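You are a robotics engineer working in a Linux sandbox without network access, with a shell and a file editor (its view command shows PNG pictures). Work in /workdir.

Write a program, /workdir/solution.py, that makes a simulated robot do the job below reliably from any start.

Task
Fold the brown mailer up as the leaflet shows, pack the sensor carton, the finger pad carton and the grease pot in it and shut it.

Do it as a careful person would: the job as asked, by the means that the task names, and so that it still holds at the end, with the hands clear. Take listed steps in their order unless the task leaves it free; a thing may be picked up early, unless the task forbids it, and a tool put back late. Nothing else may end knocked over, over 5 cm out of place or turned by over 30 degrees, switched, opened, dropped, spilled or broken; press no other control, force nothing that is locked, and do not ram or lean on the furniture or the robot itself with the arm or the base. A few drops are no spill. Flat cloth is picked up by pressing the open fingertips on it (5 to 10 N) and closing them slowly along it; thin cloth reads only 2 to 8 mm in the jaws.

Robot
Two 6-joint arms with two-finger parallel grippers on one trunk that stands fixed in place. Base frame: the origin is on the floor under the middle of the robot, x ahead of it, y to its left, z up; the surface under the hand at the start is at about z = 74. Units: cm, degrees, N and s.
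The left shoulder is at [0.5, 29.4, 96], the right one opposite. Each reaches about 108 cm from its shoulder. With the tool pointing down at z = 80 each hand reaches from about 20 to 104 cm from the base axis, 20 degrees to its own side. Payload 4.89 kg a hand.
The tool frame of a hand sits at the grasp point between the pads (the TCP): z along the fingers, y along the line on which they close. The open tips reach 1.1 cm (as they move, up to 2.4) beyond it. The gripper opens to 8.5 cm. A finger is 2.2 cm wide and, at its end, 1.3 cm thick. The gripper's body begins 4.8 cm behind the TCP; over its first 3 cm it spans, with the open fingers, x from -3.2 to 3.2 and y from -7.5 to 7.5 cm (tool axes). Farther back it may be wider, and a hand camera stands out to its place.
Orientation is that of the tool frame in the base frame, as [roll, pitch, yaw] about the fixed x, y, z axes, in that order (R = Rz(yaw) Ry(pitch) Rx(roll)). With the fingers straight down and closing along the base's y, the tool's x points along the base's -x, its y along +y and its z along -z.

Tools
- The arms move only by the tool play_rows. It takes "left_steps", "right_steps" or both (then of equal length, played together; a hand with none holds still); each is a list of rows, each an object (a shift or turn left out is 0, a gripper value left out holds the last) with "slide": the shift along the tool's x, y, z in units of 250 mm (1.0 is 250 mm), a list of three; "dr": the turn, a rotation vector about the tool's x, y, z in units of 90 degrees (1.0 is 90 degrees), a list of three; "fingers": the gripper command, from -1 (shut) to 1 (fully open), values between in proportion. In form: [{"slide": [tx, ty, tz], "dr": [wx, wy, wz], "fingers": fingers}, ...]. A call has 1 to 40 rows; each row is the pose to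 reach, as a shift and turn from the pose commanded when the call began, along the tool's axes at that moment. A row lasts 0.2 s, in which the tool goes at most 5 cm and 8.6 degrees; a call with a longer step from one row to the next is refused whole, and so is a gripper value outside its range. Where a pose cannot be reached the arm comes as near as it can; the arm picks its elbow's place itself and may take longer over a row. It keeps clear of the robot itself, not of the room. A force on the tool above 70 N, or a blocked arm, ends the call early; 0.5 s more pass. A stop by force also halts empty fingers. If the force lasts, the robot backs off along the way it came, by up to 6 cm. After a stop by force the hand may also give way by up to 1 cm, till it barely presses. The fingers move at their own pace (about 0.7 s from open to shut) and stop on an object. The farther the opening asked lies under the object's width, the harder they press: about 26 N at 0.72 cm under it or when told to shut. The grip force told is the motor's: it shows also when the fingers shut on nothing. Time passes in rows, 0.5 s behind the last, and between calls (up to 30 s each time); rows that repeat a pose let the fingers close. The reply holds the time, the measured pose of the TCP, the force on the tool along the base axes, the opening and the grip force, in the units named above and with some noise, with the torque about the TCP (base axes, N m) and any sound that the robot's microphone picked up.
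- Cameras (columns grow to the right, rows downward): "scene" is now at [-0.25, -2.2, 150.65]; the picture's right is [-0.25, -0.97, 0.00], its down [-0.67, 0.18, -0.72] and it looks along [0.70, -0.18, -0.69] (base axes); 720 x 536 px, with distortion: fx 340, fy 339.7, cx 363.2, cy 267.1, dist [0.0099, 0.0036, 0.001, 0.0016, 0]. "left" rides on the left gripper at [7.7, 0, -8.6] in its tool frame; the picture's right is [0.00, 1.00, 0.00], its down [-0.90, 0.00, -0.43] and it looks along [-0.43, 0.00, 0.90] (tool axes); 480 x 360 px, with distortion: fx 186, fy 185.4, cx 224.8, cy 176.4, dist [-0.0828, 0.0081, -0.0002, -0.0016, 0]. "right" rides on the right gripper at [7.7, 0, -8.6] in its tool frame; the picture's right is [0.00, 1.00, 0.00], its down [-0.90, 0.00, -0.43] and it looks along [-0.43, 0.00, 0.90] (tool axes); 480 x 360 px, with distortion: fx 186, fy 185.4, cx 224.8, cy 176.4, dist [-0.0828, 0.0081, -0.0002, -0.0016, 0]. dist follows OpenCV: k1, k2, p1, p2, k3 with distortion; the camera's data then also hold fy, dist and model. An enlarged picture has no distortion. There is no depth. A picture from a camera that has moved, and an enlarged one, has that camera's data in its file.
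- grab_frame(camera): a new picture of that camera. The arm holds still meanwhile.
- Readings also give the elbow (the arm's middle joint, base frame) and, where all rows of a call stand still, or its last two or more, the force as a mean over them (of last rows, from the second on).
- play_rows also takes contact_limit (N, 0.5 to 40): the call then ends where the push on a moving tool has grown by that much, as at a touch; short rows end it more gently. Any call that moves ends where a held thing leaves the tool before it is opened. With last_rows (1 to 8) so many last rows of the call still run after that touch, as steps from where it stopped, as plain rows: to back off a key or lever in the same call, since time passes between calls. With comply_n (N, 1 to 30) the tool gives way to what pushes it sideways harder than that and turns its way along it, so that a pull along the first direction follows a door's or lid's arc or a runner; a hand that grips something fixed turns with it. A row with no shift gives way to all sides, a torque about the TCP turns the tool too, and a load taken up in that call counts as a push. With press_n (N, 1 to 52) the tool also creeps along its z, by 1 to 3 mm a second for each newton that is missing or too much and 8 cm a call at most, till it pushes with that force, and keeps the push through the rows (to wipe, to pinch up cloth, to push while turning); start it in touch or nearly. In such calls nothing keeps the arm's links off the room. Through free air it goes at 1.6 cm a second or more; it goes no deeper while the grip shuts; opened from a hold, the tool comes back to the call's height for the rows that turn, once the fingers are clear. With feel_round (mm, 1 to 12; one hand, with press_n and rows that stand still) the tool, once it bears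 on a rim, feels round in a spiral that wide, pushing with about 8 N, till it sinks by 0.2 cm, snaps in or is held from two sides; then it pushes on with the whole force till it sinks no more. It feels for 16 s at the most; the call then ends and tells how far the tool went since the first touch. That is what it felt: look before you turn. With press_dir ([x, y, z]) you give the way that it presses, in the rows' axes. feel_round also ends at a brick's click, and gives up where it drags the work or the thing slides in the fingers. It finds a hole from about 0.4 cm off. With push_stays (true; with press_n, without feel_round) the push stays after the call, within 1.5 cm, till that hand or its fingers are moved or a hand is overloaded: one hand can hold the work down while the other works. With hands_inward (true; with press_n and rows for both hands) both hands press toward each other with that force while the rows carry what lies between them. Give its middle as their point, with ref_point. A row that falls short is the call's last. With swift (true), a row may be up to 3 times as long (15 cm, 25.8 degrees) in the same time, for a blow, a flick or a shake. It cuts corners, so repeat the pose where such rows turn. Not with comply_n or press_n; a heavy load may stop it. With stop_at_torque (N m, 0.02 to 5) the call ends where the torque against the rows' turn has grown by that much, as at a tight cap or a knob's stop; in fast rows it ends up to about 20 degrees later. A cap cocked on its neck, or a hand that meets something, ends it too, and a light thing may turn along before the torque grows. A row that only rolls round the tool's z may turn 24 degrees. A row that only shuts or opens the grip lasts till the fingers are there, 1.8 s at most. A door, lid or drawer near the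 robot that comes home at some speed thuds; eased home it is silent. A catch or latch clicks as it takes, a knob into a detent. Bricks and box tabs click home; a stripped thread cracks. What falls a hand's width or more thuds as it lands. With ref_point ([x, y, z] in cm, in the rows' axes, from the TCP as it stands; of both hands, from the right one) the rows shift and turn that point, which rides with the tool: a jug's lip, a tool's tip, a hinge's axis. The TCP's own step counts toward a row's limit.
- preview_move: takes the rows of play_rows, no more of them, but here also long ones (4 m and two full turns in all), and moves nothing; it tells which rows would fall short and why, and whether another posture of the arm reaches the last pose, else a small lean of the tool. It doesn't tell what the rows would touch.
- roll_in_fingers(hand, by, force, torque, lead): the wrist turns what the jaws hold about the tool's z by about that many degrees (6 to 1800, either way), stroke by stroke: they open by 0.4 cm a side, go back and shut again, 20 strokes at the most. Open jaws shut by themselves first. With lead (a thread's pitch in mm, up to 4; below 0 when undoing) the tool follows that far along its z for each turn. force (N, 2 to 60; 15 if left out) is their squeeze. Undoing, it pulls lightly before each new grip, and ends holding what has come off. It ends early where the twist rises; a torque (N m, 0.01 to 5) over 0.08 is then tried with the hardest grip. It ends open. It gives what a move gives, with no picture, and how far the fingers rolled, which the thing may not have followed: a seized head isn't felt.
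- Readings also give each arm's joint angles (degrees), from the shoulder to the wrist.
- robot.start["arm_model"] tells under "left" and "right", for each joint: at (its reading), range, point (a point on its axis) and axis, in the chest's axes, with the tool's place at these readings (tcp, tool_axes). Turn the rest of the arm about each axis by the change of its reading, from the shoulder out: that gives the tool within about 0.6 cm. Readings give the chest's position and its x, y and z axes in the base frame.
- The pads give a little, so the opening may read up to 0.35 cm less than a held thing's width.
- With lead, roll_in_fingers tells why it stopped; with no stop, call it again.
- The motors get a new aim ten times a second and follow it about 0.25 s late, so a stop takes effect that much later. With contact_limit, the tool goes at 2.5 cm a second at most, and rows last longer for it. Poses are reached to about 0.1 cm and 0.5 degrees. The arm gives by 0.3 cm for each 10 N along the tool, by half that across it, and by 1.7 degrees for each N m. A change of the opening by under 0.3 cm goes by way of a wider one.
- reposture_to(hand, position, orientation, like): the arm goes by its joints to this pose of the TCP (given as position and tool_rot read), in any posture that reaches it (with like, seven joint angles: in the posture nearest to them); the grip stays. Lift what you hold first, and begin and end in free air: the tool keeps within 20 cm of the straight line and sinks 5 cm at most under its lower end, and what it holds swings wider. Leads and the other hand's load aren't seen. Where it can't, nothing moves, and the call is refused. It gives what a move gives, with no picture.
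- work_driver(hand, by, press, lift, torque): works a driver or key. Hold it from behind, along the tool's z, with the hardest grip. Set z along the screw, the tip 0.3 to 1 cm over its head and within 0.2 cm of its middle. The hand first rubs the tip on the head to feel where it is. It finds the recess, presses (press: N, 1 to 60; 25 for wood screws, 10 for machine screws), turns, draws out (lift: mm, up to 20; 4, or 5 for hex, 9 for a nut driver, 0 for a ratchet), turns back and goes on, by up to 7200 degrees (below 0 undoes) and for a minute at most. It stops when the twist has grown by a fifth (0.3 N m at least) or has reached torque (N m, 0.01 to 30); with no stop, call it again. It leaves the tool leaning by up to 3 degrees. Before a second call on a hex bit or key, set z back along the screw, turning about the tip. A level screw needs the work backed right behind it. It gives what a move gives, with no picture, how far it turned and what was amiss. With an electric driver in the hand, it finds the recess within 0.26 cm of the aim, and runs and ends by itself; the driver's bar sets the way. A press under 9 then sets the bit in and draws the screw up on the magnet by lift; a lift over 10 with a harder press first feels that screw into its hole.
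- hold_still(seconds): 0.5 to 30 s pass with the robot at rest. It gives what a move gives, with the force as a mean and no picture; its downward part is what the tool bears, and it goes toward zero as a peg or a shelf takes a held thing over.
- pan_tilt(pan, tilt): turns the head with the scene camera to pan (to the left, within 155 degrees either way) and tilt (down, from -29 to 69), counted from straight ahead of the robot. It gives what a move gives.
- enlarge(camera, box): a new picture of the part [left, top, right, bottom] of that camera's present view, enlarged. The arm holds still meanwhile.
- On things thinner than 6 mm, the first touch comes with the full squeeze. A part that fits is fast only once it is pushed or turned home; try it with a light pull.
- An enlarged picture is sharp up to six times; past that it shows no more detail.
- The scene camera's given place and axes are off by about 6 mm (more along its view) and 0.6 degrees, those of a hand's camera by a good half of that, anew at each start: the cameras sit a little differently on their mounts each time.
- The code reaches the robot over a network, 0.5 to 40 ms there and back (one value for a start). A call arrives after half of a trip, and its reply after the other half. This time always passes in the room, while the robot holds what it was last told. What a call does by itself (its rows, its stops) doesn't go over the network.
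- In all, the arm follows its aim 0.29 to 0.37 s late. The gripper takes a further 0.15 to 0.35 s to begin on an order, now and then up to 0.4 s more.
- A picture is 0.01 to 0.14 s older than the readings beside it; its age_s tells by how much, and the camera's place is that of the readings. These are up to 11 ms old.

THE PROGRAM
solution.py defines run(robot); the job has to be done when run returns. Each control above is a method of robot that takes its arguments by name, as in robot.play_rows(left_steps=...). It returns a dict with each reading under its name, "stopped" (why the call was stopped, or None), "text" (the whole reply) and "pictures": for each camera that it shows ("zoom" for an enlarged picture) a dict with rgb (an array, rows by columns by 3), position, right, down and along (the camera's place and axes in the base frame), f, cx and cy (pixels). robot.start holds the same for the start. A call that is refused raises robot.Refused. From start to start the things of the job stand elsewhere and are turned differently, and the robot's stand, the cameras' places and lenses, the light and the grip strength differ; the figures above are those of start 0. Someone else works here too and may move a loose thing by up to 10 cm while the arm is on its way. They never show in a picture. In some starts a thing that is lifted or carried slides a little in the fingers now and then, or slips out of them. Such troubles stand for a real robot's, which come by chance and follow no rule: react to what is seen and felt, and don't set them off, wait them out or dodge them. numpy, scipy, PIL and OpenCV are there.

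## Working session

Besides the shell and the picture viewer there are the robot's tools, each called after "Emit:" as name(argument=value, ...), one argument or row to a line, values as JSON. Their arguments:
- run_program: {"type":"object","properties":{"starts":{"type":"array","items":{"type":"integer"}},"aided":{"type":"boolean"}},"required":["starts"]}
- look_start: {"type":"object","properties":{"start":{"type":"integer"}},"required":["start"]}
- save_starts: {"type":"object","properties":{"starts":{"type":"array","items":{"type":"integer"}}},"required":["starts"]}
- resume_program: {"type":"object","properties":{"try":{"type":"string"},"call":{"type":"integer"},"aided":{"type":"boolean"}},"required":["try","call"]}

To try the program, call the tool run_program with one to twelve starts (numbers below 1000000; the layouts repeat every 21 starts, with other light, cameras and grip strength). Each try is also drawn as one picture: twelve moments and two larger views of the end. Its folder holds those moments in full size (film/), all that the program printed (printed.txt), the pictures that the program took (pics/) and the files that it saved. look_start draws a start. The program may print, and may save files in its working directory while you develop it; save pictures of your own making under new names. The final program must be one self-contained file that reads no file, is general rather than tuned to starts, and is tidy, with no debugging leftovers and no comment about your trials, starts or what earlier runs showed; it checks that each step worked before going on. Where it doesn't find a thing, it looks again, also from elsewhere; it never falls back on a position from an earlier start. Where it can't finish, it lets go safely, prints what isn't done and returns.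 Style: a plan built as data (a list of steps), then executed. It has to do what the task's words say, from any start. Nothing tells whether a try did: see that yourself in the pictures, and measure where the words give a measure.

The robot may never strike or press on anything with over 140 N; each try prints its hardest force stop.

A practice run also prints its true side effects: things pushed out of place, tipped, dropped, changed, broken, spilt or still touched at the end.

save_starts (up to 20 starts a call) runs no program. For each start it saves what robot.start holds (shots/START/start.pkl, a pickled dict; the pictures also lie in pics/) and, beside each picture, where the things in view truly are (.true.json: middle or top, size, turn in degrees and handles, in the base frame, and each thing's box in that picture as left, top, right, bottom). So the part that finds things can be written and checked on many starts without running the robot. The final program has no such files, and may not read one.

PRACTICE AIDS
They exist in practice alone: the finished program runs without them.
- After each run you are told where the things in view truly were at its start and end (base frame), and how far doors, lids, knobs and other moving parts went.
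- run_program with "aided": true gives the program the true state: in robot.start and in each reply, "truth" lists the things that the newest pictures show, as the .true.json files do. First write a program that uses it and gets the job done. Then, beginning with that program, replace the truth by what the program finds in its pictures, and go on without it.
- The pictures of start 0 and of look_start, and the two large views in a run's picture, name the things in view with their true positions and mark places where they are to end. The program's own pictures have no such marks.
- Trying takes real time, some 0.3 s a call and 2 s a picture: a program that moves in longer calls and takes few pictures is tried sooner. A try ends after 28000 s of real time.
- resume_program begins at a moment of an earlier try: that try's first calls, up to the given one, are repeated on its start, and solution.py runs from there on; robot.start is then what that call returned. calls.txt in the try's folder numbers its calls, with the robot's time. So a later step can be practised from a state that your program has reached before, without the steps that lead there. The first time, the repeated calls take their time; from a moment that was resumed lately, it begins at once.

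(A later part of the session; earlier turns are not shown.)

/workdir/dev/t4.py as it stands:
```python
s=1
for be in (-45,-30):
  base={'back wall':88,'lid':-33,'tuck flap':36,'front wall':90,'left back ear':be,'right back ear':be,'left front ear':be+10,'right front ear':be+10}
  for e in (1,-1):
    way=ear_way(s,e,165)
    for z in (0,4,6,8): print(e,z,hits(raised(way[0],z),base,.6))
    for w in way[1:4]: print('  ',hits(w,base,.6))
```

```bash
cd /workdir && cat src/f_job.py src/g_run.py src/x_debug.py
```

```text
# ----------------------------------------------------------------------------------------------------------- the job

TRIES = 3
GOOD_FIT = .68
WHOLE_MAILER = np.array([(u, v, z) for u in (-23, 23) for v, z in ((-13, 0), (24, 0), (12, 18))], float)


def cube(centre, half):
    return np.asarray(centre[:3]) + np.array(list(itertools.product((-half, half), (-half, half), (0, 3))))


def home(side, height):
    """A pose out of the way, from which the hand's camera looks over the table."""
    return tip_at([48, -50 * side, height + 28], attitude((-1, 0), 15))


class Job:
    """What is known of the mailer and the items, and the steps that change it."""

    def __init__(self, robot):
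        self.rig = Rig(robot)
        self.frame = self.goal = self.table = None
        self.near, self.folds, self.packed = 1, {}, []

    # Moves in the mailer's frame

    def move(self, side, poses, speed=4.5, spin=8., hold=0):
        stopped = self.rig.move(side, [self.frame.place(pose) for pose in poses], speed, spin, hold)
        if stopped:
            raise Trouble(stopped)

    def travel(self, goals, height):
        self.rig.travel({side: self.frame.place(pose) for side, pose in goals.items()}, self.frame.z + height)

    def force(self, side):
        return self.rig.force(side) @ self.frame.axes

    def hold_down(self, side, pose, height, force=42., preload=(0, 0, 0)):
        self.travel({side: pose.shifted(UP * 1.3)}, height)
        self.rig.hold_down(side, force, self.frame.axes @ preload)
        show(self, 'held')  #D
        probe(self, side)  #D

    def let_go(self):
        for side in NAMES:
            if self.rig.force(side)[2] > 8:
                self.rig.let_go(side)

    def stand_back(self, height=9.):
        self.let_go()
        self.travel({side: aside(side) for side in NAMES}, height)

    def go_home(self, *sides):
        self.rig.travel({side: home(side, TABLE_HEIGHT) for side in sides}, TABLE_HEIGHT + 22)

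    # Looking

    def survey(self):
        """Finds the flat blank, the free part of the table and the items."""
        rig = self.rig
        views = [rig.view(camera, picture) for camera, picture in rig.lenses.items()]
        self.go_home(*NAMES)
        views += [rig.grab(name) for name in NAMES.values()]
        for bearing in (0, 40, -40, None):
            frame = search_mailer(views, {}, TABLE_HEIGHT)
            fits = [fit_mailer([view], frame, {}) for view in views]
            if max(fit[2] for fit in fits) > .8:
                break
            if bearing is None:
                raise Trouble('the flat mailer is nowhere to be seen')
            views.append(rig.face([70 * cos(bearing), 70 * sin(bearing), TABLE_HEIGHT]))
        self.frame = max(fits, key=lambda fit: fit[2])[0]
        self.near = near_side(self.frame)
        rig.face([64, (self.frame.y - 22 * self.near) / 2, self.frame.z])
        views.append(rig.zoom('scene', cube(self.frame, 36)))
        top = map_table(views, self.frame)
        bare, region = top & ~footprint(self.frame, {}), distance_to(top) < 6
        sightings = {item: max((find_item(view, item, bare, self.frame.z, region) for view in views),
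                               key=lambda sighting: sighting[0]) for item in ITEMS}
        self.table = Table(top, {item: frame for item, (fit, frame) in sightings.items() if fit > GOOD_FIT})
        self.goal = choose_work_frame(self.table, self.frame)
        note('survey', self.goal, [round(float(s[0]), 2) for s in sightings.values()])  #D
        show(self, 'survey')  #D

    def find_mailer(self, loose=(), camera='scene'):
        """Measures where the mailer is, and the angles of some creases; searches round about if it has been moved."""
        view = self.rig.zoom(camera, self.frame.point(WHOLE_MAILER))
        frame, folds, support = fit_mailer([view], self.frame, self.folds, loose)
        if support < .6:
            wide = self.rig.zoom('scene', cube(self.frame, 36))
            start = search_mailer([wide], self.folds, self.frame.z, self.frame)
            frame, folds, support = max(fit_mailer([wide], start, self.folds, loose), (frame, folds, support),
                                        key=lambda fit: fit[2])
        if support < .4:
            raise Trouble('the mailer does not look as it should')
        self.frame, self.folds = frame, folds
        show(self, f'found {support:.2f} ' + ' '.join(f'{n}:{folds[n]:.0f}' for n in loose))  #D

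    def expect(self, angles, tolerance=15.):
        """Checks by sight that creases stand at their angles."""
        self.folds.update(angles)
        self.find_mailer(list(angles))
        for name, angle in angles.items():
            if abs(self.folds[name] - angle) > tolerance:
                note('EXPECT', name, angle, self.folds[name])  #D

    def calibrate(self):
        """Works out how the cameras really sit, from several views of the flat blank."""
        near, views = self.near, []
        self.travel({-near: aside(-near).shifted([-near * 12, 0, 6])}, 20)
        for u, v, z, camera in ((2, 6, 22, (near, 0)), (12, 2, 14, FRONT), (4, 6, 22, (-near, -.2))):
            self.travel({near: tip_at([near * u, v, z], attitude(camera))}, 14)
            self.rig.wait(.5)
            views.append(self.rig.grab(NAMES[near]))
        self.stand_back()
        views += [self.rig.grab(NAMES[-near]), self.rig.zoom('scene', self.frame.point(WHOLE_MAILER))]
        cameras, faces = list(self.rig.mounts), mailer_faces({})

        def model(values):
            trial = Frame(*values[:2], self.frame.z, values[2])
            return [trial.point(face) for face in faces], dict(zip(cameras, values[3:].reshape(-1, 6)))

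        spread = np.concatenate([[2, 2, 5], *(np.full(6, .8 if camera == 'scene' else .4) for camera in cameras)])
        values, support = fit_outline(views, [view.tone for view in views], model,
                                      [self.frame.x, self.frame.y, self.frame.yaw, *np.zeros(18)], spread,
                                      (2., 1.5, 1., .6, .4, .3, .2, .2))
        if support < .7:
            raise Trouble('the views of the blank do not agree')
        self.frame, self.rig.mounts = Frame(*values[:2], self.frame.z, values[2]), model(values)[1]
        show(self, f'calibrated {support:.2f} {np.round(values[3:], 2)}')  #D

    def sight(self, item, camera, centre, radius):
        """Looks for an item round a place, and notes where it is if it is seen."""
        view = self.rig.zoom(camera, cube(centre, radius + 4))
        bare = self.table.bare & (self.table.room > 2) & (distance_to(footprint(self.frame, self.folds)) > 2)
        region = (np.linalg.norm(GRID - centre[:2], axis=2) < radius) & (self.table.inside > -3)
        fit, frame = find_item(view, item, bare, self.frame.z, region)
        sighted(self, item, camera, fit, frame)  #D
        if fit > GOOD_FIT:
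            self.table.items[item] = frame
        return fit > GOOD_FIT

    def look_for(self, item):
        """Finds an item with the head's camera, or else with a hand's, from one place after another."""
        last = self.table.items.get(item)
        if last and self.sight(item, 'scene', last, 13) or self.sight(item, 'scene', self.frame, 50):
            return
        spots = [self.frame.point([u, v, 0]) for u in (0, -30, 30, -52, 52) for v in (0, 22)]
        for spot in ([last.origin] if last else []) + [spot for spot in spots if on_grid(self.table.inside, [spot]) > -6]:
            side = min(NAMES, key=lambda each: np.linalg.norm(spot - arm_base(each)))
            inward = unit((arm_base(side) - spot) * (1, 1, 0))
            pose = tip_at(spot + inward * 14 + UP * 26, attitude(inward, 20))
            if reachable(side, [pose]) and self.table.headroom(hand_balls(pose), self.frame.z) > 0:
                self.go_home(-side)
                self.rig.travel({side: pose}, self.frame.z + 26)
                if self.sight(item, NAMES[side], spot, 24):
                    return
        raise Trouble(f'the {item.name} is nowhere to be seen')

    # Handling the items

    def obstacles(self, item=None):
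        """Balls that stand for the mailer and for the items but one."""
        card = self.frame.point(np.vstack(mailer_faces(self.folds)))
        balls = [[*point, .1] for point in card[card[:, 2] > self.frame.z + 1]] + [[0, 0, 0, 0]]
        for other, frame in self.table.items.items():
            if other != item:
                balls += [[*frame.point([u * (other.width / 2 - 1.1), v * (other.length / 2 - 1.1), 1.1]), 1.2]
                          for u in (-1, 1) for v in (-1, 0, 1)]
        return np.array(balls)

    def pick(self, item, upright=False):
        """Takes an item in the fingers; gives the hand, or None if it cannot be taken upright as asked."""
        rig, side = self.rig, None
        for _ in range(2 * TRIES):
            if side is None or not self.sight(item, NAMES[side], self.table.items[item], 12):
                self.look_for(item)
                side = None
            grasp = choose_grasp(item, self.table.items[item], self.table, self.obstacles(item), upright)
            if grasp is None:
                return None
            arrived = side == grasp[0] and np.linalg.norm(rig.aims[side].p - grasp[1].backed(10).p) < 3
            side, pose = grasp
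            if not arrived:
                self.go_home(-side)
                rig.travel({side: pose.backed(10)._replace(opening=8.5)}, self.frame.z + 19)
                continue
            rig.move(side, [pose.backed(10), pose.backed(3.2)], 3., hold=1)
            if not rig.move(side, [pose], .5, contact_limit=6.):
                rig.move(side, [pose._replace(opening=0.)], hold=6)
                show(self, f'gripped {rig.pose(side).opening:.2f}')  #D
                if rig.pose(side).opening > item.width - .6:
                    return side
            rig.move(side, [rig.aims[side]._replace(opening=pose.opening)], hold=4)
            rig.move(side, [pose.backed(10)._replace(opening=pose.opening)], 3., hold=2)
        raise Trouble(f'the {item.name} could not be gripped')

    def carry(self, side, item, poses):
        """Carries the held item through poses and sets it down at the last; gives whether it stayed in the fingers."""
        rig = self.rig
        poses = [pose._replace(opening=0.) for pose in poses]
        held = not rig.move(side, [*poses[:-1], poses[-1].shifted(UP * 2.8)], 3.5, hold=1)
        held = held and rig.pose(side).opening > item.width - .6
        if held:
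            rig.move(side, [poses[-1]], .4, hold=1, contact_limit=4.)
            show(self, f'set down {rig.pose(side).opening:.2f} {rig.aims[side].p[2] - poses[-1].p[2]:.2f}')  #D
        else:
            note('SLIP', item.name)  #D
        opening = max(rig.pose(side).opening, item.width) + .8
        rig.move(side, [rig.aims[side]._replace(opening=opening)], hold=5)
        rig.move(side, [rig.aims[side].raised(self.frame.z + 11)], 3., hold=1)
        return held

    def park(self, item, taken):
        """Sets an item down away from the taken cells, where it can be picked up with an upright hand."""
        side = self.pick(item)
        if side is None:
            raise Trouble(f'the {item.name} is out of reach')
        start, frame = self.rig.aims[side], self.table.items[item]
        shift = np.append(choose_parking(item, self.table, side, taken) - frame[:2], 0)
        for spin in (0, 30, -30, 60, -60, 90, -90):
            R = turn(UP, spin)
            end = Pose(frame.origin + shift + R @ (start.p - frame.origin), R @ start.R, 0.)
            way = self.clear_way(side, start, end, 4.)
            if way:
                self.table.items[item] = Frame(*frame.origin + shift, frame.yaw + spin)
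                self.carry(side, item, way)
                return
        self.carry(side, item, [start])
        raise Trouble(f'there is no way to move the {item.name}')

    def clear_way(self, side, start, end, lift, detours=()):
        """The lowest way for a hand with an item that keeps clear of the mailer, or None."""
        card = self.obstacles()
        card = card[card[:, 3] < 1]
        for height, via in [(lift, [])] + [(lift, [pose]) for pose in detours] + [(19., [])]:
            corners = [pose.shifted(UP * height) for pose in (start, *via, end)]
            way = corners[:1] + [pose for a, b in zip(corners, corners[1:]) for pose in crossing(side, a, b)]
            rows = stepped(way[0], way[1:], 3.)
            if reachable(side, rows + [end], .3) and all(
                    gap(np.vstack([hand_balls(row), [*row.tip + UP * 2.6, 3.4]]), card) > 0 for row in rows):
                return way + [end]
        return None

    def arrange(self):
        """Clears the items out of the way and slides the blank to where it will be folded."""
        rig = self.rig
        for _ in range(4 * TRIES):
            there = math.dist(self.frame[:2], self.goal[:2]) < 1.2 and abs(wrap(self.frame.yaw - self.goal.yaw)) < 3
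            path, side, pose = ([self.frame], None, None) if there else choose_slide(self.table, self.frame, self.goal)
            taken = distance_to(footprint(self.goal, {})) < 4.5
            taken |= np.any([footprint(frame, {}) for frame in path], 0)
            in_the_way = [item for item, frame in self.table.items.items() if on_grid(distance_to(taken), [frame]) < 4]
            if in_the_way:
                self.park(in_the_way[0], taken)
            elif there:
                return
            else:
                self.go_home(-side)
                self.travel({side: pose.raised(14)}, 20)
                planned = self.frame
                self.find_mailer(camera=NAMES[side])
                if math.dist(planned[:2], self.frame[:2]) < 2.5 and abs(wrap(planned.yaw - self.frame.yaw)) < 5:
                    self.move(side, [pose.shifted(UP * 1.2)], 3., hold=1)
                    rig.touch(side)
                    note('table', round(rig.pose(side).tip[2] - CARD + rig.force(side)[2] / 30, 2))  #D
                    options = rig.pressing(side, 20.)
                    rig.move(side, [rig.aims[side]], hold=3, **options)
                    depth = rig.aims[side].p[2] - self.frame.place(pose).p[2]
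                    way = [frame.place(pose).shifted(UP * depth) for frame in path]
                    rig.move(side, way, 1.2, 5., hold=1, **options)
                    self.frame = min(path, key=lambda frame: np.linalg.norm(frame.point(pose.p) - rig.aims[side].p))
                    rig.let_go(side)
                    show(self, 'slid')  #D
                    self.move(side, [pose.raised(20)], hold=2)
                    self.find_mailer(camera=NAMES[side])
        raise Trouble('the blank does not stay where it can be folded')

    # Folding

    def lift_flap(self, side, hinge, out, length, finger, drift=(0, 0)):
        """Creases a flat flap by friction on its edge, gets under it and lifts it to 50 degrees.

        finger gives the hand's pose for a point of contact. The result gives the pose for any angle of the flap.
< truncated lines 286-467 >
...ip_at([0, 1, 14], attitude(FRONT), 8.5)}, 11)
            if not self.sight(item, NAMES[side], self.frame, 12):
                self.look_for(item)
            there = self.frame.local(self.table.items[item].origin)
            show(self, f'packed {np.round(there, 1)}')  #D
            if abs(there[0] - u) < 1.5 and abs(there[1] - .4) < 1.3:
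                break
        else:
            raise Trouble(f'the {item.name} does not stay in the mailer')
        if lane:
            entry, low, high = lane
            self.move(side, [tip_at([entry, there[1], 9], attitude(FRONT))], hold=4)
            self.move(side, [tip_at([entry, there[1], 3.2], attitude(FRONT))], 2.5, hold=1)
            if rig.move(side, [self.frame.place(tip_at([entry, there[1], 1.15], attitude(FRONT)))], .5, contact_limit=4.):
                note('LANE BLOCKED')  #D
            spread = [tip_at([entry + ((low + high) / 2 - entry) * part, there[1], 1.15], attitude(FRONT),
                             (high - low - 2.6) * part) for part in np.linspace(0, 1, 7)]
            self.move(side, spread, hold=4)
            show(self, 'spread')  #D
            narrow = spread[-1]._replace(opening=spread[-1].opening - 1).shifted(UP * .3)
            self.move(side, [narrow], hold=2)
            self.move(side, [narrow.raised(9), tip_at([0, 1, 14], attitude(FRONT), 8.5)], 3., hold=2)
            self.sight(item, NAMES[side], self.frame, 9)
        self.stand_back(14)
        self.find_mailer()

    # Shutting

    def hold_rim(self):
        self.hold_down(-self.near, rim_holder(-self.near), 9, 22.)

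    def hand_over(self, side):
        """This hand takes the upright lid from the other one."""
        self.move(side, [on_lid(side, 3.).backed(8).shifted([side * 6, 0, 0]), on_lid(side, 3.).backed(7.5), on_lid(side, 3.)], 2., hold=1)
        self.move(side, [on_lid(side)], hold=4)
        self.move(-side, [on_lid(-side, 3.)], hold=3)
        self.move(-side, [on_lid(-side, 3.).backed(7.5), on_lid(-side).backed(8).shifted([-side * 10, 0, 0])], 2.)
        show(self, 'handed')  #D

    def bend_wing(self, side):
        first = behind_wing(side, 0)
        self.rig.move(side, [self.rig.aims[side].raised(self.frame.z + 10)], 3.)
        self.move(side, [first.shifted([side * du, dv, dz]) for du, dv, dz in ((5, -3, 2), (3.5, 1, 0), (0, 1, 0))], 3., hold=1)
        self.move(side, [behind_wing(side, angle) for angle in [*range(0, 136, 15), 147]], .8, hold=1)
        self.rig.wait(8)
        show(self, 'wing over')  #D
        note('   F', np.round(self.force(side), 1))  #D
        self.move(side, [behind_wing(side, angle) for angle in (135, 115, 95, 75)]
                  + [behind_wing(side, 75).shifted([side * 6, -2, 2])], 1.5, hold=1)
        note('   F', np.round(self.force(side), 1))  #D

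    def fold_lid_flaps(self):
        """Holds the lid upright with one hand while the other bends a wing, then bends the tuck flap."""
        side = self.near
        self.find_mailer(['lid', 'tuck flap'])
        lid, tuck = self.folds['back wall'] + self.folds['lid'], self.folds['tuck flap']
        self.hold_rim()
        self.travel({side: on_tuck(side, lid, tuck, 7., 6.5)}, 20)
        self.move(side, [on_tuck(side, lid, tuck, 7.)], 1.5, hold=1)
        self.move(side, [on_tuck(side, lid, tuck, opening) for opening in (5, 3, 1.5, 0)], hold=3)
        show(self, 'pinched')  #D
        self.move(side, [on_tuck(side, lid + (90 - lid) * k / 6, tuck * (1 - k / 6)) for k in range(1, 7)], 1.5, hold=1)
        self.move(side, [on_tuck(side, 90, 0, .9)], hold=2)
        self.move(side, [on_lid(side, .9)], .8, 5., hold=1)
        self.move(side, [on_lid(side)], hold=3)
        show(self, 'on lid')  #D
        self.let_go()
        for each in (-side, side):
            self.bend_wing(each)
            self.hand_over(each)
        self.hold_rim()
        self.move(side, [on_lid(side, .9)], hold=2)
        self.move(side, [on_tuck(side, 90, 0, .9, 1.8)], .8, 5., hold=1)
        self.move(side, [on_tuck(side, 90, 0, 0., 1.8)], hold=3)
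        self.move(side, [on_tuck(side, 90 - 5 * k, 12 * k, 0., 1.8) for k in range(1, 11)], 1.5, hold=1)
        self.rig.wait(6)
        show(self, 'tuck over')  #D
        self.move(side, [on_tuck(side, 40 + 6 * k, 120 - 10 * k, 0., 1.8) for k in range(1, 6)], 1.5, hold=1)
        self.move(side, [on_tuck(side, 70, 70, 4., 1.8)], hold=3)
        self.move(side, [on_tuck(side, 70, 70, 4., 8.)], 1.5, hold=1)
        self.travel({side: aside(side)}, 22)
        self.folds.update({'left lid wing': 90, 'right lid wing': 90})
        self.expect({'lid': -22, 'tuck flap': 64})

    def shut_lid(self):
        """Swings the lid down, squeezes the tuck flap so that it passes inside the front wall, and presses the lid home."""
        side, lid = self.near, self.folds['back wall'] + self.folds['lid']
        self.travel({side: behind_lid(side, lid, 1.2, -5, 8.4).shifted([0, 1.5, 0])}, 22)
        self.move(side, [behind_lid(side, angle, np.interp(angle, [60, 110], [1.2, 3.]), -5, 8.4)
                         for angle in np.linspace(lid, 110, 7)], 1.5, hold=1)
        self.move(side, [behind_lid(side, 125, 3., -12, 8.4), behind_lid(side, 143, 3., -20, 8.4)], 1., hold=1)
        show(self, '143')  #D
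        self.move(side, [behind_lid(side, 143, 3., -20, opening) for opening in (7.5, 6.5, 5.7, 5.2)], hold=3)
        for lid, tuck, down in ((143, 64, 3.2), (143, 80, 2.9), (143, 98, 2.6), (144, 116, 2.3), (152, 116, 2.2), (160, 114, 1.9)):
            self.move(side, [across_corner(side, lid, tuck, 3., down)], .4, 4., hold=2)
            show(self, f'vee {lid} {tuck}')  #D
        self.move(side, [behind_lid(side, 163, 3., 20, 4.5)], .4, 4., hold=2)
        for lid, lean in ((168, 5), (175, -8), (180, -10)):
            self.move(side, [behind_lid(side, lid, 2.5, lean, 4.5)], .5, 5., hold=2)
            show(self, f'down {lid}')  #D
        self.rig.wait(8)
        self.rig.let_go(side)
        self.stand_back(12)
        self.folds['tuck flap'] = 90
        self.expect({'lid': 90})

    def withdraw(self):
        """Opens the fingers where they hold something, and takes both hands up and away."""
        rig = self.rig
        for side in NAMES:
            rig.sync(side)
            if rig.reading[f'{NAMES[side]}_finger_force'] > 3 and rig.pose(side).opening > .1:
                rig.move(side, [rig.aims[side]._replace(opening=min(rig.pose(side).opening + 1.5, 8.5))], hold=4)
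            if rig.aims[side].tip[2] < TABLE_HEIGHT + 18:
                rig.move(side, [rig.aims[side].backed(5)], 1.)
        self.go_home(*NAMES)


# ---------------------------------------------------------------------------------------------------------- the plan

NEAR_END, FAR_END = 1, -1
Step = namedtuple('Step', 'name action arguments', defaults=[()])
PLAN = [
    Step('find the mailer and the items', Job.survey),
    Step('slide the blank to where both hands reach it', Job.arrange),
    Step('check the cameras against the blank', Job.calibrate),
    Step('raise the back wall', Job.raise_back_wall),
    Step('raise the front wall', Job.raise_front_wall),
    Step('fold the near ears in', Job.fold_ears, (NEAR_END,)),
    Step('fold the far ears in', Job.fold_ears, (FAR_END,)),
    Step('roll the far side wall in', Job.roll_side_wall, (FAR_END,)),
    Step('roll the near side wall in', Job.roll_side_wall, (NEAR_END,)),
    Step('pack the sensor carton', Job.pack, (SENSOR, 2.5, (-1.6, -2.9, 3.45))),
    Step('pack the finger pad carton', Job.pack, (FINGER_PADS, -2.7, (1.2, -3.85, 3.45))),
    Step('pack the grease pot', Job.pack, (POT, -.2)),
    Step("fold the lid's wings and tuck flap", Job.fold_lid_flaps),
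    Step('shut the lid', Job.shut_lid),
]


def run(robot):
    robot.start.setdefault('pictures', {})  #D
    job = Job(robot)
    for index, step in enumerate(PLAN):
        if skip(job, index, step): continue  #D
        try:
            step.action(job, *step.arguments)
        except Trouble as trouble:
            failed(job, trouble)  #D
            print(f'Could not {step.name}: {trouble}.')
            print('Not done:', '; '.join(each.name for each in PLAN[index:]))
            break
    else:
        print('The mailer is folded, packed and shut.')
    try:
        job.withdraw()
    except Trouble as trouble:
        print(f'The hands could not go all the way back: {trouble}.')
    ended(job)  #D


import pickle, traceback, time, os
LOG = open('log.txt', 'w')
TRUTH = {}; SEEN = set(); NCALL = [0]; JOB = [None]; STEP = ['']
def note(*a):
    print(*[x if not isinstance(x, Frame) else f'({x.x:.1f} {x.y:.1f} {x.yaw:.1f})' for x in a], file=LOG, flush=True)
def take_truth(r):
    if r.get('truth') is not None and r.get('truth') != []:
        SEEN.clear()
        for t in r['truth']:
            n = t['name'].replace('brown mailer ', '')
            if n in TRUTH and 'now' not in t and 'inside' not in n and math.dist(t['centre'], TRUTH[n]['centre']) > 1.5 and JOB[0] and min(math.dist(r.get(h + '_position', (0, 0, 0)), t['centre']) for h in ('left', 'right')) > (16 if 'mailer' in n else 4) and 'left_position' in r:
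                note(f'#{NCALL[0]} JUMP', n, TRUTH[n]['centre'], t['centre'], np.round(r['left_position']), np.round(r['right_position']))
            TRUTH[n] = t; SEEN.add(n)
def noted(rig, tool, r):
    NCALL[0] += 1; take_truth(r)
    if r.get('stopped') and 'changed by' not in r['stopped']: note(f'#{NCALL[0]}   stop:', r['stopped'][11:75])
    extra = [l for l in r['text'].split('\n') if 'heard' in l or 'short' in l]
    if extra: note('   !!', ' | '.join(extra)[:160])
def true_frame():
    m = TRUTH.get('brown mailer')
    if not m: return None
    A = [[0, 0]]; B = [m['centre'][:2]]
    for k, uv in {'left outer wall': (-9.08, 0), 'right outer wall': (9.08, 0), 'front wall': (0, -5.1), 'back wall': (0, 5.1)}.items():
        if k in SEEN: A.append(uv); B.append(TRUTH[k]['pivot'][:2])
    A = np.array(A) @ [1, 1j]; B = np.array(B) @ [1, 1j]
    w = np.sum((B - B.mean()) * np.conj(A - A.mean())) + 70 * np.exp(1j * math.radians(m['yaw'])); w /= abs(w); c = B.mean() - w * A.mean()
    return Frame(c.real, c.imag, 74., math.degrees(np.angle(w)))
LAST = {}
def show(job, tag):
    rig = job.rig; out = [f"#{NCALL[0]} {rig.reading['t']:.0f}s {tag}"]; F = job.frame
    for s in NAMES:
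        f = job.force(s)
        if np.linalg.norm(f - LAST.get(s, 0)) > 2.5: out.append(f"{NAMES[s][0]}F[{f[0]:.0f} {f[1]:.0f} {f[2]:.0f}]"); LAST[s] = f
    for s in NAMES:
        if rig.reading[NAMES[s] + '_finger_force'] > 3 and tag.startswith(('pinch', 'on lid', 'handed', 'up', 'over', 'tuck')): out.append(f"{NAMES[s][0]}o{rig.pose(s).opening:.2f}")
    for k, t in sorted(TRUTH.items()):
        if 'now' in t and k in SEEN and abs(t['now'] - LAST.get(k, 0)) >= 2.5:
            LAST[k] = t['now']; out.append(''.join(w[0] for w in k.split()).upper() + f"={t['now']:.0f}")
    T = true_frame()
    if T:
        e = [*F.local(T.origin)[:2], wrap(T.yaw - F.yaw)]
        if tag.startswith(('found', 'calib', 'survey')) or np.abs((np.array(e) - LAST.get('e', 0)) / [1, 1, 5]).max() > .18:
            out.append(f'e[{e[0]:.2f} {e[1]:.2f} {e[2]:.1f}]'); LAST['e'] = np.array(e)
        for it in ITEMS:
            if it.name in SEEN:
                t = TRUTH[it.name]; q = T.local(t['centre'])
                if abs(q[0]) < 11 and abs(q[1]) < 8 and np.linalg.norm(q - LAST.get(it, 99)) > .3:
                    LAST[it] = q; out.append(f"{it.name[0]}({q[0]:.1f} {q[1]:.1f} {q[2]:.1f} {wrap(t['yaw'] - T.yaw, 180):.0f})")
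    note(*out)
def probe(job, side):
    v = job.rig.grab(NAMES[side]); f, _, s = fit_mailer([v], job.frame, job.folds, reaches=(.8, .5, .3))
    note(f'   probe {s:.2f}', np.round([*job.frame.local(f.origin)[:2], f.yaw - job.frame.yaw], 2))
def sighted(job, item, camera, fit, frame):
    t = TRUTH.get(item.name); e = ''
    if t and frame: e = f"e[{frame.x - t['centre'][0]:.2f} {frame.y - t['centre'][1]:.2f} {0 if item.round else wrap(frame.yaw - t['yaw'], 180):.0f}]"
    note(f'#{NCALL[0]} sight {item.name[0]} {camera} {fit:.2f}', frame, e)
def seen(rig, camera, picture, balls):
    job = JOB[0]
    pickle.dump(dict(camera=camera, picture={k: v for k, v in picture.items() if k != 'rgb'}, png=cv2.imencode('.png', np.asarray(picture['rgb']))[1], balls=balls, mount=rig.mounts[camera],
                     truth=dict(TRUTH), true=true_frame() and tuple(true_frame()), step=STEP[0], frame=job.frame and tuple(job.frame), folds=dict(job.folds)), open(f'view_{NCALL[0]:03d}_{camera}.pkl', 'wb'))
def unsafe(rig, paths):
    poses = dict(rig.aims); g = 99
    for k in range(max(map(len, paths.values()))):
        poses.update({side: path[k] for side, path in paths.items() if k < len(path)}); g = min(g, gap(*(arm_balls(s, p) for s, p in poses.items())))
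    note('UNSAFE gap', round(g, 1), [(s, round(min(posture(s, p).spare for p in v), 1), round(max(abs(posture(s, p).roll) for p in v))) for s, v in paths.items()])
def failed(job, trouble):
    note('TROUBLE', trouble, [f'{f.name}:{f.lineno}' for f in traceback.extract_tb(trouble.__traceback__)][1:])
    if job.frame: show(job, 'failed')
def ended(job):
    if job.frame: show(job, 'end')
def skip(job, index, step):
    if JOB[0] is None:
        JOB[0] = job; take_truth(job.rig.robot.start)
        if RESUME:
            st = pickle.loads(RESUME); NCALL[0] = st['ncall']; LAST['from'] = st['index']
            job.frame, job.goal, job.near, job.folds = Frame(*st['frame']), Frame(*st['goal']), st['near'], st['folds']
            job.table = Table(np.unpackbits(st['top'])[:GRID[..., 0].size].reshape(GRID.shape[:2]) > 0, {ITEMS[i]: Frame(*f) for i, f in st['items0']})
            job.table.items = {ITEMS[i]: Frame(*f) for i, f in st['items']}
            job.rig.mounts = st['mounts']; job.rig.lenses = {c: dict(l, rgb=np.zeros(l['rgb'], np.uint8)) for c, l in st['lenses'].items()}
            job.rig.lens_poses = {s: Pose(*p) for s, p in st['lens_poses'].items()}; job.rig.aims = {s: Pose(*p) for s, p in st['aims'].items()}
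    if index < LAST.get('from', 0) or index > UNTIL: return True
    STEP[0] = step.name; note(f'== {index} {step.name} at call {NCALL[0]}')
    if job.table:
        LAST.setdefault('items0', [(ITEMS.index(i), tuple(f)) for i, f in job.table.items.items()])
        pickle.dump(dict(ncall=NCALL[0], index=index, frame=tuple(job.frame), goal=tuple(job.goal), near=job.near, folds=job.folds, top=np.packbits(job.table.bare), items0=LAST['items0'],
                         items=[(ITEMS.index(i), tuple(f)) for i, f in job.table.items.items()], mounts=job.rig.mounts, lenses={c: dict(l, rgb=np.shape(l['rgb'])) for c, l in job.rig.lenses.items()},
                         lens_poses={s: tuple(p) for s, p in job.rig.lens_poses.items()}, aims={s: tuple(p) for s, p in job.rig.aims.items()}), open(f'state_{index}.pkl', 'wb'))
    return False
```

```bash
cd /workdir && sed -n 280,472p src/f_job.py
```

```text
    # Folding

    def lift_flap(self, side, hinge, out, length, finger, drift=(0, 0)):
        """Creases a flat flap by friction on its edge, gets under it and lifts it to 50 degrees.

        finger gives the hand's pose for a point of contact. The result gives the pose for any angle of the flap.
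        """
        hinge, level = np.array([*hinge, 0.]), spoke(out, 0)

        def beyond(distance, height):
            return finger(hinge + level * (length + distance) + UP * height)

        def under(angle):
            centre = pivot + np.array([*drift, 0]) * np.clip((angle - 70) / 50, 0, 1)
            point = centre + spoke(out, angle) * (length - (angle > 90))
            sink = np.interp(angle, [45, 90], [.7, 1]) if angle <= 90 else np.interp(angle, [90, 180], [0, .15])
            return finger(np.append(point[:2], max(.1, point[2] - sink)))

        for bite in (.35, .47, .6):
            self.move(side, [beyond(.8, .5)], 1.5, hold=2)
            self.rig.sync(side)
            self.move(side, [beyond(.5, -.03)], .3)
            for distance in np.arange(-.25, -1.3, -.2):
                self.move(side, [beyond(distance, -.03)], .3, hold=2)
                if self.force(side) @ level > 3:
                    break
            edge = distance + self.force(side) @ level / 30
            pivot = hinge + level * edge
            arc = [finger(pivot + spoke(out, angle) * (length - bite) - UP * .03)
                   for angle in (0, 0, 1.5, 3.5, 6, 9, 13, 18, 24, 30, 36, 42)]
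            self.move(side, arc, hold=2)
            show(self, f'42 {edge:.2f}')  #D
            self.move(side, [arc[-1].shifted(level * 1.2 - UP * .8), beyond(edge + .7, 1.), beyond(edge + .5, .1)], 1., hold=1)
            self.move(side, [under(angle) for angle in (0, 8, 13, 18, 24, 30, 36, 43, 50)], hold=3)
            show(self, '50')  #D
            if self.force(side) @ level > 1.:
                return under
        raise Trouble('a flap did not lift')

    def raise_back_wall(self):
        """Lifts the lid by its tuck flap, then folds the back wall far over, since its crease springs back."""
        side = self.near

        def finger(point):
            return pushing(point, (0, 1, 0), attitude(FRONT))

        def tuck(wall, lid, opening=0.):
            return over_ridge(side, 1., wall, lid, -1.4, 0., opening)

        def lid(wall, angle, opening=0.):
            return over_ridge(side, 1., wall, angle, 1.5, 90. - angle, opening)

        self.travel({side: finger(np.array([side, 26., 2.]))}, 12)
        self.hold_down(-side, standing(-side * 4.5, -3, attitude(FRONT, 35, [-side * .7, -1])), 9, preload=(0, -4, 0))
        under = self.lift_flap(side, (side, 20.25), (0, 1), 4.85, finger)
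        self.move(side, [under(angle) for angle in [*range(58, 135, 8), 135]], .8, hold=3)
        astride = tuck(0, 0, 5.).shifted([0, .5, 0])
        self.move(side, [under(110), under(85), under(60), under(60).raised(7), astride.raised(7)], 1.8, hold=1)
        self.rig.sync(side)
        self.move(side, [astride], 1.8, hold=1)
        self.move(side, [tuck(0, 0, 3.).shifted([0, .3, 0]), tuck(0, 0)], hold=4)
        show(self, 'pinched')  #D
        self.move(side, [tuck(angle, angle + min(14, angle)) for angle in range(0, 81, 8)], 1.8, hold=1)
        self.move(side, [tuck(80, 94, .9)], hold=2)
        self.move(side, [lid(90, 90, .9)], .8, hold=1)
        self.move(side, [lid(90, 90)], hold=3)
        show(self, 'on lid')  #D
        self.move(side, [lid(*angles) for angles in ((95, 85), (105, 80), (120, 78), (135, 80), (148, 84), (157, 87),
                                                     (165, 89))], .8, hold=2)
        self.rig.wait(8)
        show(self, 'over')  #D
        self.move(side, [lid(*angles) for angles in ((150, 85), (130, 77), (112, 70), (98, 64))], 1.2)
        self.move(side, [lid(98, 64, 4.)], hold=3)
        self.move(side, [lid(98, 64, 4.).backed(8)], 1.5)
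        self.let_go()
        self.travel({side: aside(side)}, 22)
        self.stand_back()
        self.expect({'back wall': 88, 'lid': -38, 'tuck flap': 20})

    def raise_front_wall(self):
        side = self.near

        def finger(point):
            return pushing(point, (0, -1, 0), attitude(FRONT))

        self.travel({side: finger(np.array([side * 2.6, -11.2, 2.])).shifted([side * 5, 0, 0])}, 9)
        self.hold_down(-side, standing(-side * 3.5, 2.7, attitude(FRONT, 33, [-side, -.15])), 9, preload=(0, 4, 0))
        under = self.lift_flap(side, (side * 2.6, -5.1), FRONT, 5.2, finger, (side * 4, 0))
        self.move(side, [under(angle) for angle in [*range(58, 157, 8), 157]], .8, hold=3)
        self.rig.wait(7)
        show(self, 'over')  #D
        self.move(side, [under(angle) for angle in (150, 130, 110, 90, 70)] + [under(70).raised(8)], 1.5)
        self.stand_back()
        self.expect({'front wall': 88})

    def fold_ears(self, end):
        """Bends both ears at one end far inward, so that they spring back to square."""
        side = end * self.near
        self.hold_down(-side, flap_holder(-side), 8)
        for wall in (1, -1):
            sweep, back = ear_sweep(side, wall), behind_ear(side, wall, 125)
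            self.travel({side: sweep[0]}, 8)
            self.move(side, sweep[1:], 1.2, hold=2)
            self.rig.wait(4)
            show(self, 'ear over')  #D
            note('   F', np.round(self.force(side), 1))  #D
            self.move(side, [behind_ear(side, wall, 145), back, back.raised(7.5)], 1.2, hold=2)
            note('   F', np.round(self.force(side), 1))  #D
        self.stand_back()
        self.expect({f'{NAMES[side]} front ear': 90, f'{NAMES[side]} back ear': 90})

    def roll_side_wall(self, end):
        """Raises a side wall, rolls its inner half over the ears and presses it down till its tab clicks home."""
        side, rig = end * self.near, self.rig
        out, upright = (side, 0), attitude(FRONT)

        def finger(point):
            return outer_pad(side, point, 5, 5.)

        def pinch(outer, inner, along=5.6, opening=0., up=.35):
            point = np.array([side * 9.08, -.5, CARD / 2]) + along * spoke(out, outer) + up * spoke(out, inner)
            return outer_pad(side, point, 90 - inner, opening)

        self.hold_down(-side, standing(-side * 4.7, -1.3, attitude(FRONT, 15)), 8, preload=(side * 4, 0, 0))
        self.travel({side: finger(np.array([side * 20.6, -2.5, 2.]))}, 9)
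        self.lift_flap(side, (side * 14.52, -2.5), out, 5.33, finger)
        self.move(side, [pinch(0, 58, 5.7, 5, 3.6), pinch(0, 66, 5.7, 4, 2.8)], .8, hold=1)
        self.move(side, [pinch(0, 66, 5.6, 3, 1.8)] + [pinch(0, 66, 5.5, opening, 1.2) for opening in (2, 1, 0)], .8, hold=4)
        show(self, 'pinched')  #D
        self.move(side, [pinch(*angles) for angles in ((15, 72), (30, 82), (45, 90), (60, 96), (75, 101), (86, 104))], .8, hold=2)
        rig.wait(5)
        show(self, 'up')  #D
        self.move(side, [pinch(outer, 106) for outer in (72, 58, 44)], .8, hold=1)
        touched = None
        for along in np.arange(5.4, 3.7, -.2):
            self.move(side, [pinch(44, 106, along)], .5, hold=2)
            push, at = self.force(side) @ spoke(out, 44), self.frame.local(rig.pose(side).p) @ spoke(out, 44)
            if touched is None and push > 4:
                touched = at
            if push > 35 or touched is not None and touched - at > .6:
                break
        rig.wait(4)
        show(self, f'compressed {along:.1f}')  #D
        self.move(side, [pinch(47, 106, 5.2), pinch(47, 106, 5.2, 3)], .5, hold=3)
        self.move(side, [pinch(47, 106, 5.2, 3, 7)], 2., hold=1)
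        show(self, 'off')  #D
        self.move(side, [astride_wall(side, 3.4, 45, 4.5, 9).raised(11), astride_wall(side, 3.4, 45, 4.5, 9)], 2.5, hold=1)
        self.move(side, [astride_wall(side, 3.4, 45, 4.5)], .8, hold=2)
        show(self, 'V')  #D
        rig.clicks = 0
        for stage in ((3.2, 30, 4.3), (3., 15, 4.), (2.4, 0, 3.3), (2.1, 0, 2.2), (2., 0, 1.2)):
            self.move(side, [astride_wall(side, *stage)], .6, 5., hold=1)
            show(self, f'astride {stage[2]}')  #D
        self.move(side, [tip_at([side * 8.94, 1, 1.9], upright, .3)], .6, hold=3)
        self.move(side, [tip_at([side * 8.94, 1, 1.5], upright, .3)], .15, hold=2)
        show(self, f'down clicks {rig.clicks}')  #D
        self.move(side, [tip_at([side * 8.94, 1, 1.7], upright, 3.)], .6, hold=4)
        self.move(side, [tip_at([side * 8.94, 1, 7], upright, 3.)], 2.)
        if not rig.clicks:
            self.move(side, [tip_at([side * 8.2, 0, 6.4], upright)], hold=4)
            show(self, 'no click')  #D
            self.move(side, [tip_at([side * 8.2, 0, 4.8], upright)], .2, hold=3)
            show(self, f'pressed clicks {rig.clicks}')  #D
        self.stand_back()
        self.folds.update({f'{NAMES[side]} wall top': 90, f'{NAMES[side]} inner wall': 90})
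        self.expect({f'{NAMES[side]} outer wall': 90})

    # Packing

    def pack(self, item, u, lane=None):
        """Puts an item on the mailer's floor at u, then spreads the fingers beside it to clear a lane for the next."""
        rig = self.rig
        for _ in range(2 * TRIES):
            side = self.pick(item, upright=True)
            if side is None:
                self.park(item, distance_to(footprint(self.frame, self.folds)) < 4)
                continue
            start = rig.aims[side]
            rise = start.p[2] - self.frame.z + CARD + .05
            end, before = (self.frame.place(Pose(np.array([u, v, rise]), attitude(FRONT), 0.)) for v in (.4, -10))
            corner = math.copysign(22, self.frame.local(start.p)[0] or 1)
            way = self.clear_way(side, start, before, 6.6, [self.frame.place(Pose(np.array([corner, -8, rise]), attitude(FRONT), 0.))])
            if way is None:
                self.carry(side, item, [start])
                raise Trouble(f'there is no way to carry the {item.name}')
            self.table.items[item] = Frame(*self.frame.point([u, .4, 0]), self.frame.yaw)
            self.carry(side, item, way[:-1] + [before.shifted(UP * 6.6), end.shifted(UP * 6.6), end])
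            self.travel({side: tip_at([0, 1, 14], attitude(FRONT), 8.5)}, 11)
            if not self.sight(item, NAMES[side], self.frame, 12):
                self.look_for(item)
            there = self.frame.local(self.table.items[item].origin)
            show(self, f'packed {np.round(there, 1)}')  #D
            if abs(there[0] - u) < 1.5 and abs(there[1] - .4) < 1.3:
```

```bash
cd /workdir && ls runs | tail -20 && cat sub.py sec ot exp src/t_common.py src/t4.py; nproc; free -g
```

```text
030_start10
031_start10
032_start10
035_start10
036_start10
036_start2
037_start2
038_start2
039_start2
040_start2
041_start10
042_start0
042_start1
042_start11
042_start13
042_start15
042_start2
042_start7
042_start8
043_start11
def sub(p, *pairs):
    p='/workdir/src/'+p; s=open(p).read()
    for a,b in zip(pairs[::2],pairs[1::2]):
        assert s.count(a)==1,(s.count(a),a); s=s.replace(a,b)
    open(p,'w').write(s)
#!/bin/bash
# sec RUN from to
awk -v a="^== $2 " -v b="^== $3 " '$0~a{p=1} $0~b{p=0} p' /workdir/runs/$1/log.txt | grep -v '^==' | sed -E 's/^#([0-9]+) [0-9]+s /\1 /; s/  +/ /g' | cut -c1-${4:-110} | tr '\n' '|'; echo
#!/bin/bash
mkdir -p /tmp/fake; cd /tmp/fake; f=$1; shift; cat /workdir/src/[a-f]_*.py /workdir/src/t_common.py /workdir/src/$f > t_$$.py; python3 t_$$.py "$@"; rm t_$$.py
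#!/bin/bash
# exp RUN:STEP file.py : solution.py = library + experiment(job), state restored from that step
cd /workdir; ./build resume=$1 >/dev/null; cat src/$2 >> solution.py; cat >> solution.py <<'E2'
def run(robot):
    robot.start.setdefault('pictures', {})
    job = Job(robot); aims = dict(job.rig.aims); skip(job, -1, None); job.rig.aims = aims
    try: experiment(job)
    except Trouble as t: failed(job, t)
E2
import pickle,glob,json,os,sys,time
from PIL import Image
def truth(s):
    T={}
    for f in glob.glob(f'/workdir/shots/{s}/pics/*.true.json'):
        for t in json.load(open(f))['things']: T[t['name']]=t
    return T
def read_pose(r,s):
    n=NAMES[s]; return Pose(np.array(r[n+'_position']),Rotation.from_euler('xyz',r[n+'_tool_rot'],degrees=True).as_matrix(),r[n+'_opening'])
def start_views(s):
    r=pickle.load(open(f'/workdir/shots/{s}/start.pkl','rb'))
    balls=np.vstack([arm_balls(k,read_pose(r,k)) for k in NAMES])
    return [View(c,r['pictures'][c],np.zeros(6),balls) for c in ('scene','left','right')]
STARTS=sorted(map(int,os.listdir('/workdir/shots')))
def save(ims,cols,name='/workdir/v.png'):
    h=max(i.shape[0] for i in ims); w=max(i.shape[1] for i in ims); o=np.zeros((h*((len(ims)+cols-1)//cols),w*cols,3),np.uint8)
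    for k,i in enumerate(ims): o[k//cols*h:k//cols*h+i.shape[0],k%cols*w:k%cols*w+i.shape[1]]=i
    Image.fromarray(o).save(name)
def overlay(v,faces,col=(0,255,0),im=None):
    if im is None: im=(v.lens['rgb']*(.6+.4*v.clear[...,None])).astype(np.uint8)
    i,n=v.silhouette(faces)
    for p in v.project(np.vstack(faces)[i]): cv2.circle(im,tuple(np.round(p).astype(int).tolist()),1,col,-1)
    return im
def load(run,call):
    f=glob.glob(f'/workdir/runs/{run}/view_{call:03d}_*.pkl')[0]; return load_file(f)
def load_file(f):
    d=pickle.load(open(f,'rb')); p=dict(d['picture'],rgb=cv2.imdecode(d['png'],1))
    v=View(d['camera'],p,d['mount'],d['balls']); v.d=d; return v
def state(run,k):
    st=pickle.load(open(f'/workdir/runs/{run}/state_{k}.pkl','rb'))
    return st,Table(np.unpackbits(st['top'])[:GRID[..., 0].size].reshape(GRID.shape[:2]) > 0, {ITEMS[i]: Frame(*f) for i, f in st['items0']})
ims=[]
for s in STARTS[:21]:
    V=start_views(s); T=truth(s); m=T['brown mailer']; F=Frame(*m['centre'][:2],74.,m['yaw']); t0=time.time()
    items={it:Frame(*T[it.name]['centre'][:2],74.,T[it.name]['yaw']) for it in ITEMS}
    tb=Table(map_table(V,F),items); G=choose_work_frame(tb,F); t1=time.time(); path,side,pose=choose_slide(tb,F,G); t2=time.time()
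    v=V[0]; im=sample(v.lens['rgb'],v.plane(74.)).copy(); edge=lambda m:m&~ndimage.binary_erosion(m)
    im[edge(tb.clearance>0)]=(255,0,0); im[edge(tb.inside>0)]=(255,0,255); im[edge(footprint(G,{}))]=(0,255,0)
    sw=np.any([footprint(f,{}) for f in path],0); im[edge(sw)]=(0,255,255)
    out=f'{s:2d} G {G.x:.0f} {G.y:.0f} {G.yaw:.0f} room {on_grid(tb.room,G.point(BLANK)).min():.1f} n{len(path)} h{side} clr {min(on_grid(tb.clearance,f.point(BLANK)).min() for f in path):.1f} over {min(on_grid(tb.room,f.point(BLANK)).min() for f in path):.1f}'
    for it in ITEMS:
        ob=np.array([[*f[:2],74.5,2.9] for o,f in items.items() if o!=it])
        g=choose_grasp(it,items[it],tb,ob)
        if not g: out+=' | NONE'; continue
        k=posture(*g); out+=f" | {g[0]} l{math.degrees(math.acos(-g[1].R[2,2])):.0f} m{wrap(heading(g[1].R[:,1])-items[it].yaw,90):.0f} sp{k.spare:.0f} r{k.roll:.0f}"
        p=choose_parking(it,tb,g[0],sw|(distance_to(footprint(G,{}))<4)); cv2.circle(im,tuple(((p-GRID[0,0])/CELL)[::-1].astype(int).tolist()),4,{'b':(0,0,255),'y':(255,255,0),'r':(255,0,0)}[it.colour[0]],1)
    y0=190 if F.y>20 else 60; ims.append(im[::-1,y0:y0+240][:,::-1]); print(out)
print(t1-t0,t2-t1); save(ims,7)
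2
               total        used        free      shared  buff/cache   available
Mem:               3           0           3           0           0           3
Swap:              0           0           0
```

View /workdir/start0/pics/000_scene.png

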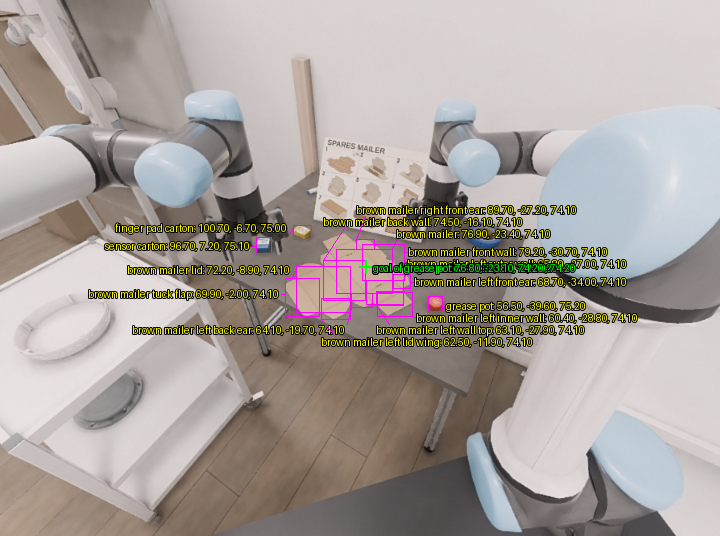

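```bash
cd /workdir && for r in 042_start0 042_start7 042_start15; do echo "#### $r"; ./sec $r 7 9 100; done; ls pics | head; ls runs/042_start0 | head -20
```

```text
#### 042_start0
155 held rF[-2 1 41]| probe 0.94 [0.39 0.05 0.09]|162 42 -0.31 lF[-4 -1 3] LIW=28 LWT=15|164 50 LIW=36|166 pinched lF[15 0 -0] ro0.00 lo0.20 LIW=46 LOW=8 LWT=11|168 up lF[1 -4 -6] ro0.00 lo0.20 LIW=19 LOW=84 LWT=1|178 compressed 4.0 rF[1 2 42] lF[-11 -2 10] LIW=-38 LOW=40 LWT=104 e[0.23 0.13 -1.0]|180 off lF[0 -0 0] LIW=-5 LWT=59|182 V LIW=-2 LOW=85 LWT=73|183 astride 4.3 LIW=4 LWT=90|184 astride 4.0 lF[2 2 3] LBE=101 LIW=47 LWT=67|185 astride 3.3 lF[0 -0 0] LBE=89 LFE=89 LIW=55 LOW=88 LWT=89|186 astride 2.2 LIW=64 LWT=97|187 astride 1.2 rF[-2 1 42] lF[9 -2 0] LIW=84 LWT=85|189 down clicks 0 lF[6 -3 11] LIW=97|192 no click lF[0 0 0] LIW=93| !! heard: click|193 pressed clicks 1 lF[1 -1 9] LIW=87 LWT=92|197 found 0.78 left outer wall:89 rF[1 -0 -1] lF[-0 0 -1] LIW=85 LWT=95 e[0.15 0.03 -0.7]|201 held lF[1 -2 42]| probe 0.94 [ 0.08 -0.06 -0.57]|207 42 -0.11 rF[5 -1 2] RIW=30 RWT=14|209 50 rF[3 1 1] RIW=34|211 pinched rF[-13 -1 0] lF[3 2 41] ro0.19 lo0.02 RIW=43 ROW=9|213 up rF[0 0 -10] lF[2 0 42] ro0.19 lo0.02 RIW=16 ROW=86 RWT=1 e[-0.07 0.05 -0.5]|222 compressed 4.2 rF[10 -2 12] lF[-3 -1 42] RIW=-40 ROW=46 RWT=101|224 off rF[-0 1 1] RIW=-10 RWT=56|226 V lF[-0 -0 43] RIW=-7 ROW=91 RWT=70|227 astride 4.3 RIW=-1 RWT=90|228 astride 4.0 RIW=16 RWT=94|229 astride 3.3 RBE=91 RFE=91 RIW=40|230 astride 2.2 RIW=58|231 astride 1.2 rF[-8 -0 0] RIW=73|233 down clicks 0 rF[-1 -4 12] RIW=104 RWT=76|236 no click rF[-0 0 -1] RIW=97 RWT=82| !! heard: click|237 pressed clicks 1 rF[1 -3 10] RIW=89 RWT=90|241 found 0.79 right outer wall:87 rF[0 -0 -0] lF[-0 -0 -1] e[0.21 0.11 -0.7]|
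#### 042_start7
148 held rF[-2 -2 42] RFE=97| probe 0.93 [ 0.22 -0.02 0.23]|154 42 -0.13 rF[-1 0 42] lF[-6 1 4] LIW=29 LWT=13|156 50 lF[-1 -0 1] LOW=4|158 pinched lF[13 1 -0] ro0.00 lo0.22 LIW=37 LOW=12 LWT=16|160 up lF[0 0 -11] ro0.00 lo0.22 LIW=14 LOW=85 LWT=3|171 compressed 3.8 lF[-12 -6 15] LIW=-19 LOW=49 LWT=78|173 off lF[-0 -1 0] LIW=2 LWT=43|175 V LIW=7 LOW=90 LWT=58|176 astride 4.3 LIW=15 LWT=76|177 astride 4.0 LBE=90 LIW=25 LWT=86|178 astride 3.3 LFE=93 LIW=46 LWT=93|179 astride 2.2 LIW=61|180 astride 1.2 lF[6 1 0] LFE=89 LIW=80 LWT=88|#181 stop: row 3 (left hand): the held thing left the tool; the commanded p|TROUBLE stopped in row 3 (left hand): the held thing left the tool; the commanded pose is now the me|181 failed lF[-5 -3 1] LIW=106 LWT=74|185 end rF[-0 -1 -0] lF[0 1 0] FW=82 TF=21 e[0.38 0.30 -0.6]|
#### 042_start15
138 held rF[-1 -2 42] RFE=93| probe 0.95 [ 0.21 -0.02 0.14]|144 42 -0.10 lF[-6 -2 4] LIW=29 LWT=14|146 50 lF[-1 -0 0] LIW=36|151 42 -0.34 LIW=32 LOW=8|153 50|159 42 -0.46|161 50 LIW=36|163 pinched rF[0 0 43] lF[9 2 0] ro0.00 lo0.20 LOW=10 LWT=18|165 up lF[-1 -0 -10] ro0.00 lo0.20 LIW=13 LOW=86 LWT=3|176 compressed 3.8 rF[3 2 42] lF[-13 -3 17] LIW=-51 LOW=50 LWT=110 e[-0.03 0.29 -1.0]|178 off lF[-0 0 0] LIW=-20 LWT=63|180 V LIW=-17 LOW=91 LWT=78|181 astride 4.3 rF[1 1 43] LIW=0 LWT=88|182 astride 4.0 LBE=89 LIW=23|183 astride 3.3 LFE=92 LIW=41 LWT=95|184 astride 2.2 LIW=56|185 astride 1.2 lF[8 0 1] LFE=89 LIW=68|187 down clicks 0 lF[5 -4 12] LIW=82 LWT=86|190 no click lF[-0 -0 0] LIW=46 LOW=46 LWT=64|191 pressed clicks 0 lF[2 -3 12] LIW=58 LWT=61|195 found 0.63 left outer wall:92 rF[0 1 0] lF[1 1 0] LIW=45 RFE=91 e[-0.18 0.22 -0.8]|199 held lF[1 -0 42] LBE=92 LOW=42| probe 0.95 [ 0.09 0.02 -0.21]|206 42 -0.34 rF[6 -1 4] RIW=31 RWT=13|208 50 rF[2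 -0 2] ROW=3|210 pinched rF[-15 -1 1] ro0.21 lo0.00 RIW=45 ROW=8 RWT=11|212 up rF[-0 1 -3] ro0.21 lo0.00 RIW=18 ROW=85 RWT=1|221 compressed 4.2 rF[11 -1 10] RIW=-44 ROW=39 RWT=112 e[-0.36 0.35 0.1]|223 off rF[-0 -0 0] RFE=98 RIW=-12 RWT=63|225 V RIW=-9 ROW=85 RWT=79|226 astride 4.3 RIW=-2 RWT=97|227 astride 4.0 rF[-3 1 1] RFE=92 RIW=35 RWT=81|228 astride 3.3 rF[-1 -1 1] BW=86 RFE=89 RIW=53 ROW=88 RWT=88|229 astride 2.2 RIW=60 RWT=100|230 astride 1.2 rF[-15 -2 0] RIW=66|232 down clicks 0 rF[-9 -2 12] lF[4 2 40] RIW=104 RWT=74|235 no click rF[0 -0 -1]|236 pressed clicks 0 rF[-1 -1 13]|240 found 0.71 right outer wall:93 rF[-0 0 0] lF[0 0 -0] e[-0.33 0.09 -0.2]|
calls.txt
film
film.png
log.txt
pics
printed.txt
solution.py
state_1.pkl
state_10.pkl
state_11.pkl
state_12.pkl
state_2.pkl
state_3.pkl
state_4.pkl
state_5.pkl
state_6.pkl
state_7.pkl
state_8.pkl
state_9.pkl
view_000_left.pkl
```

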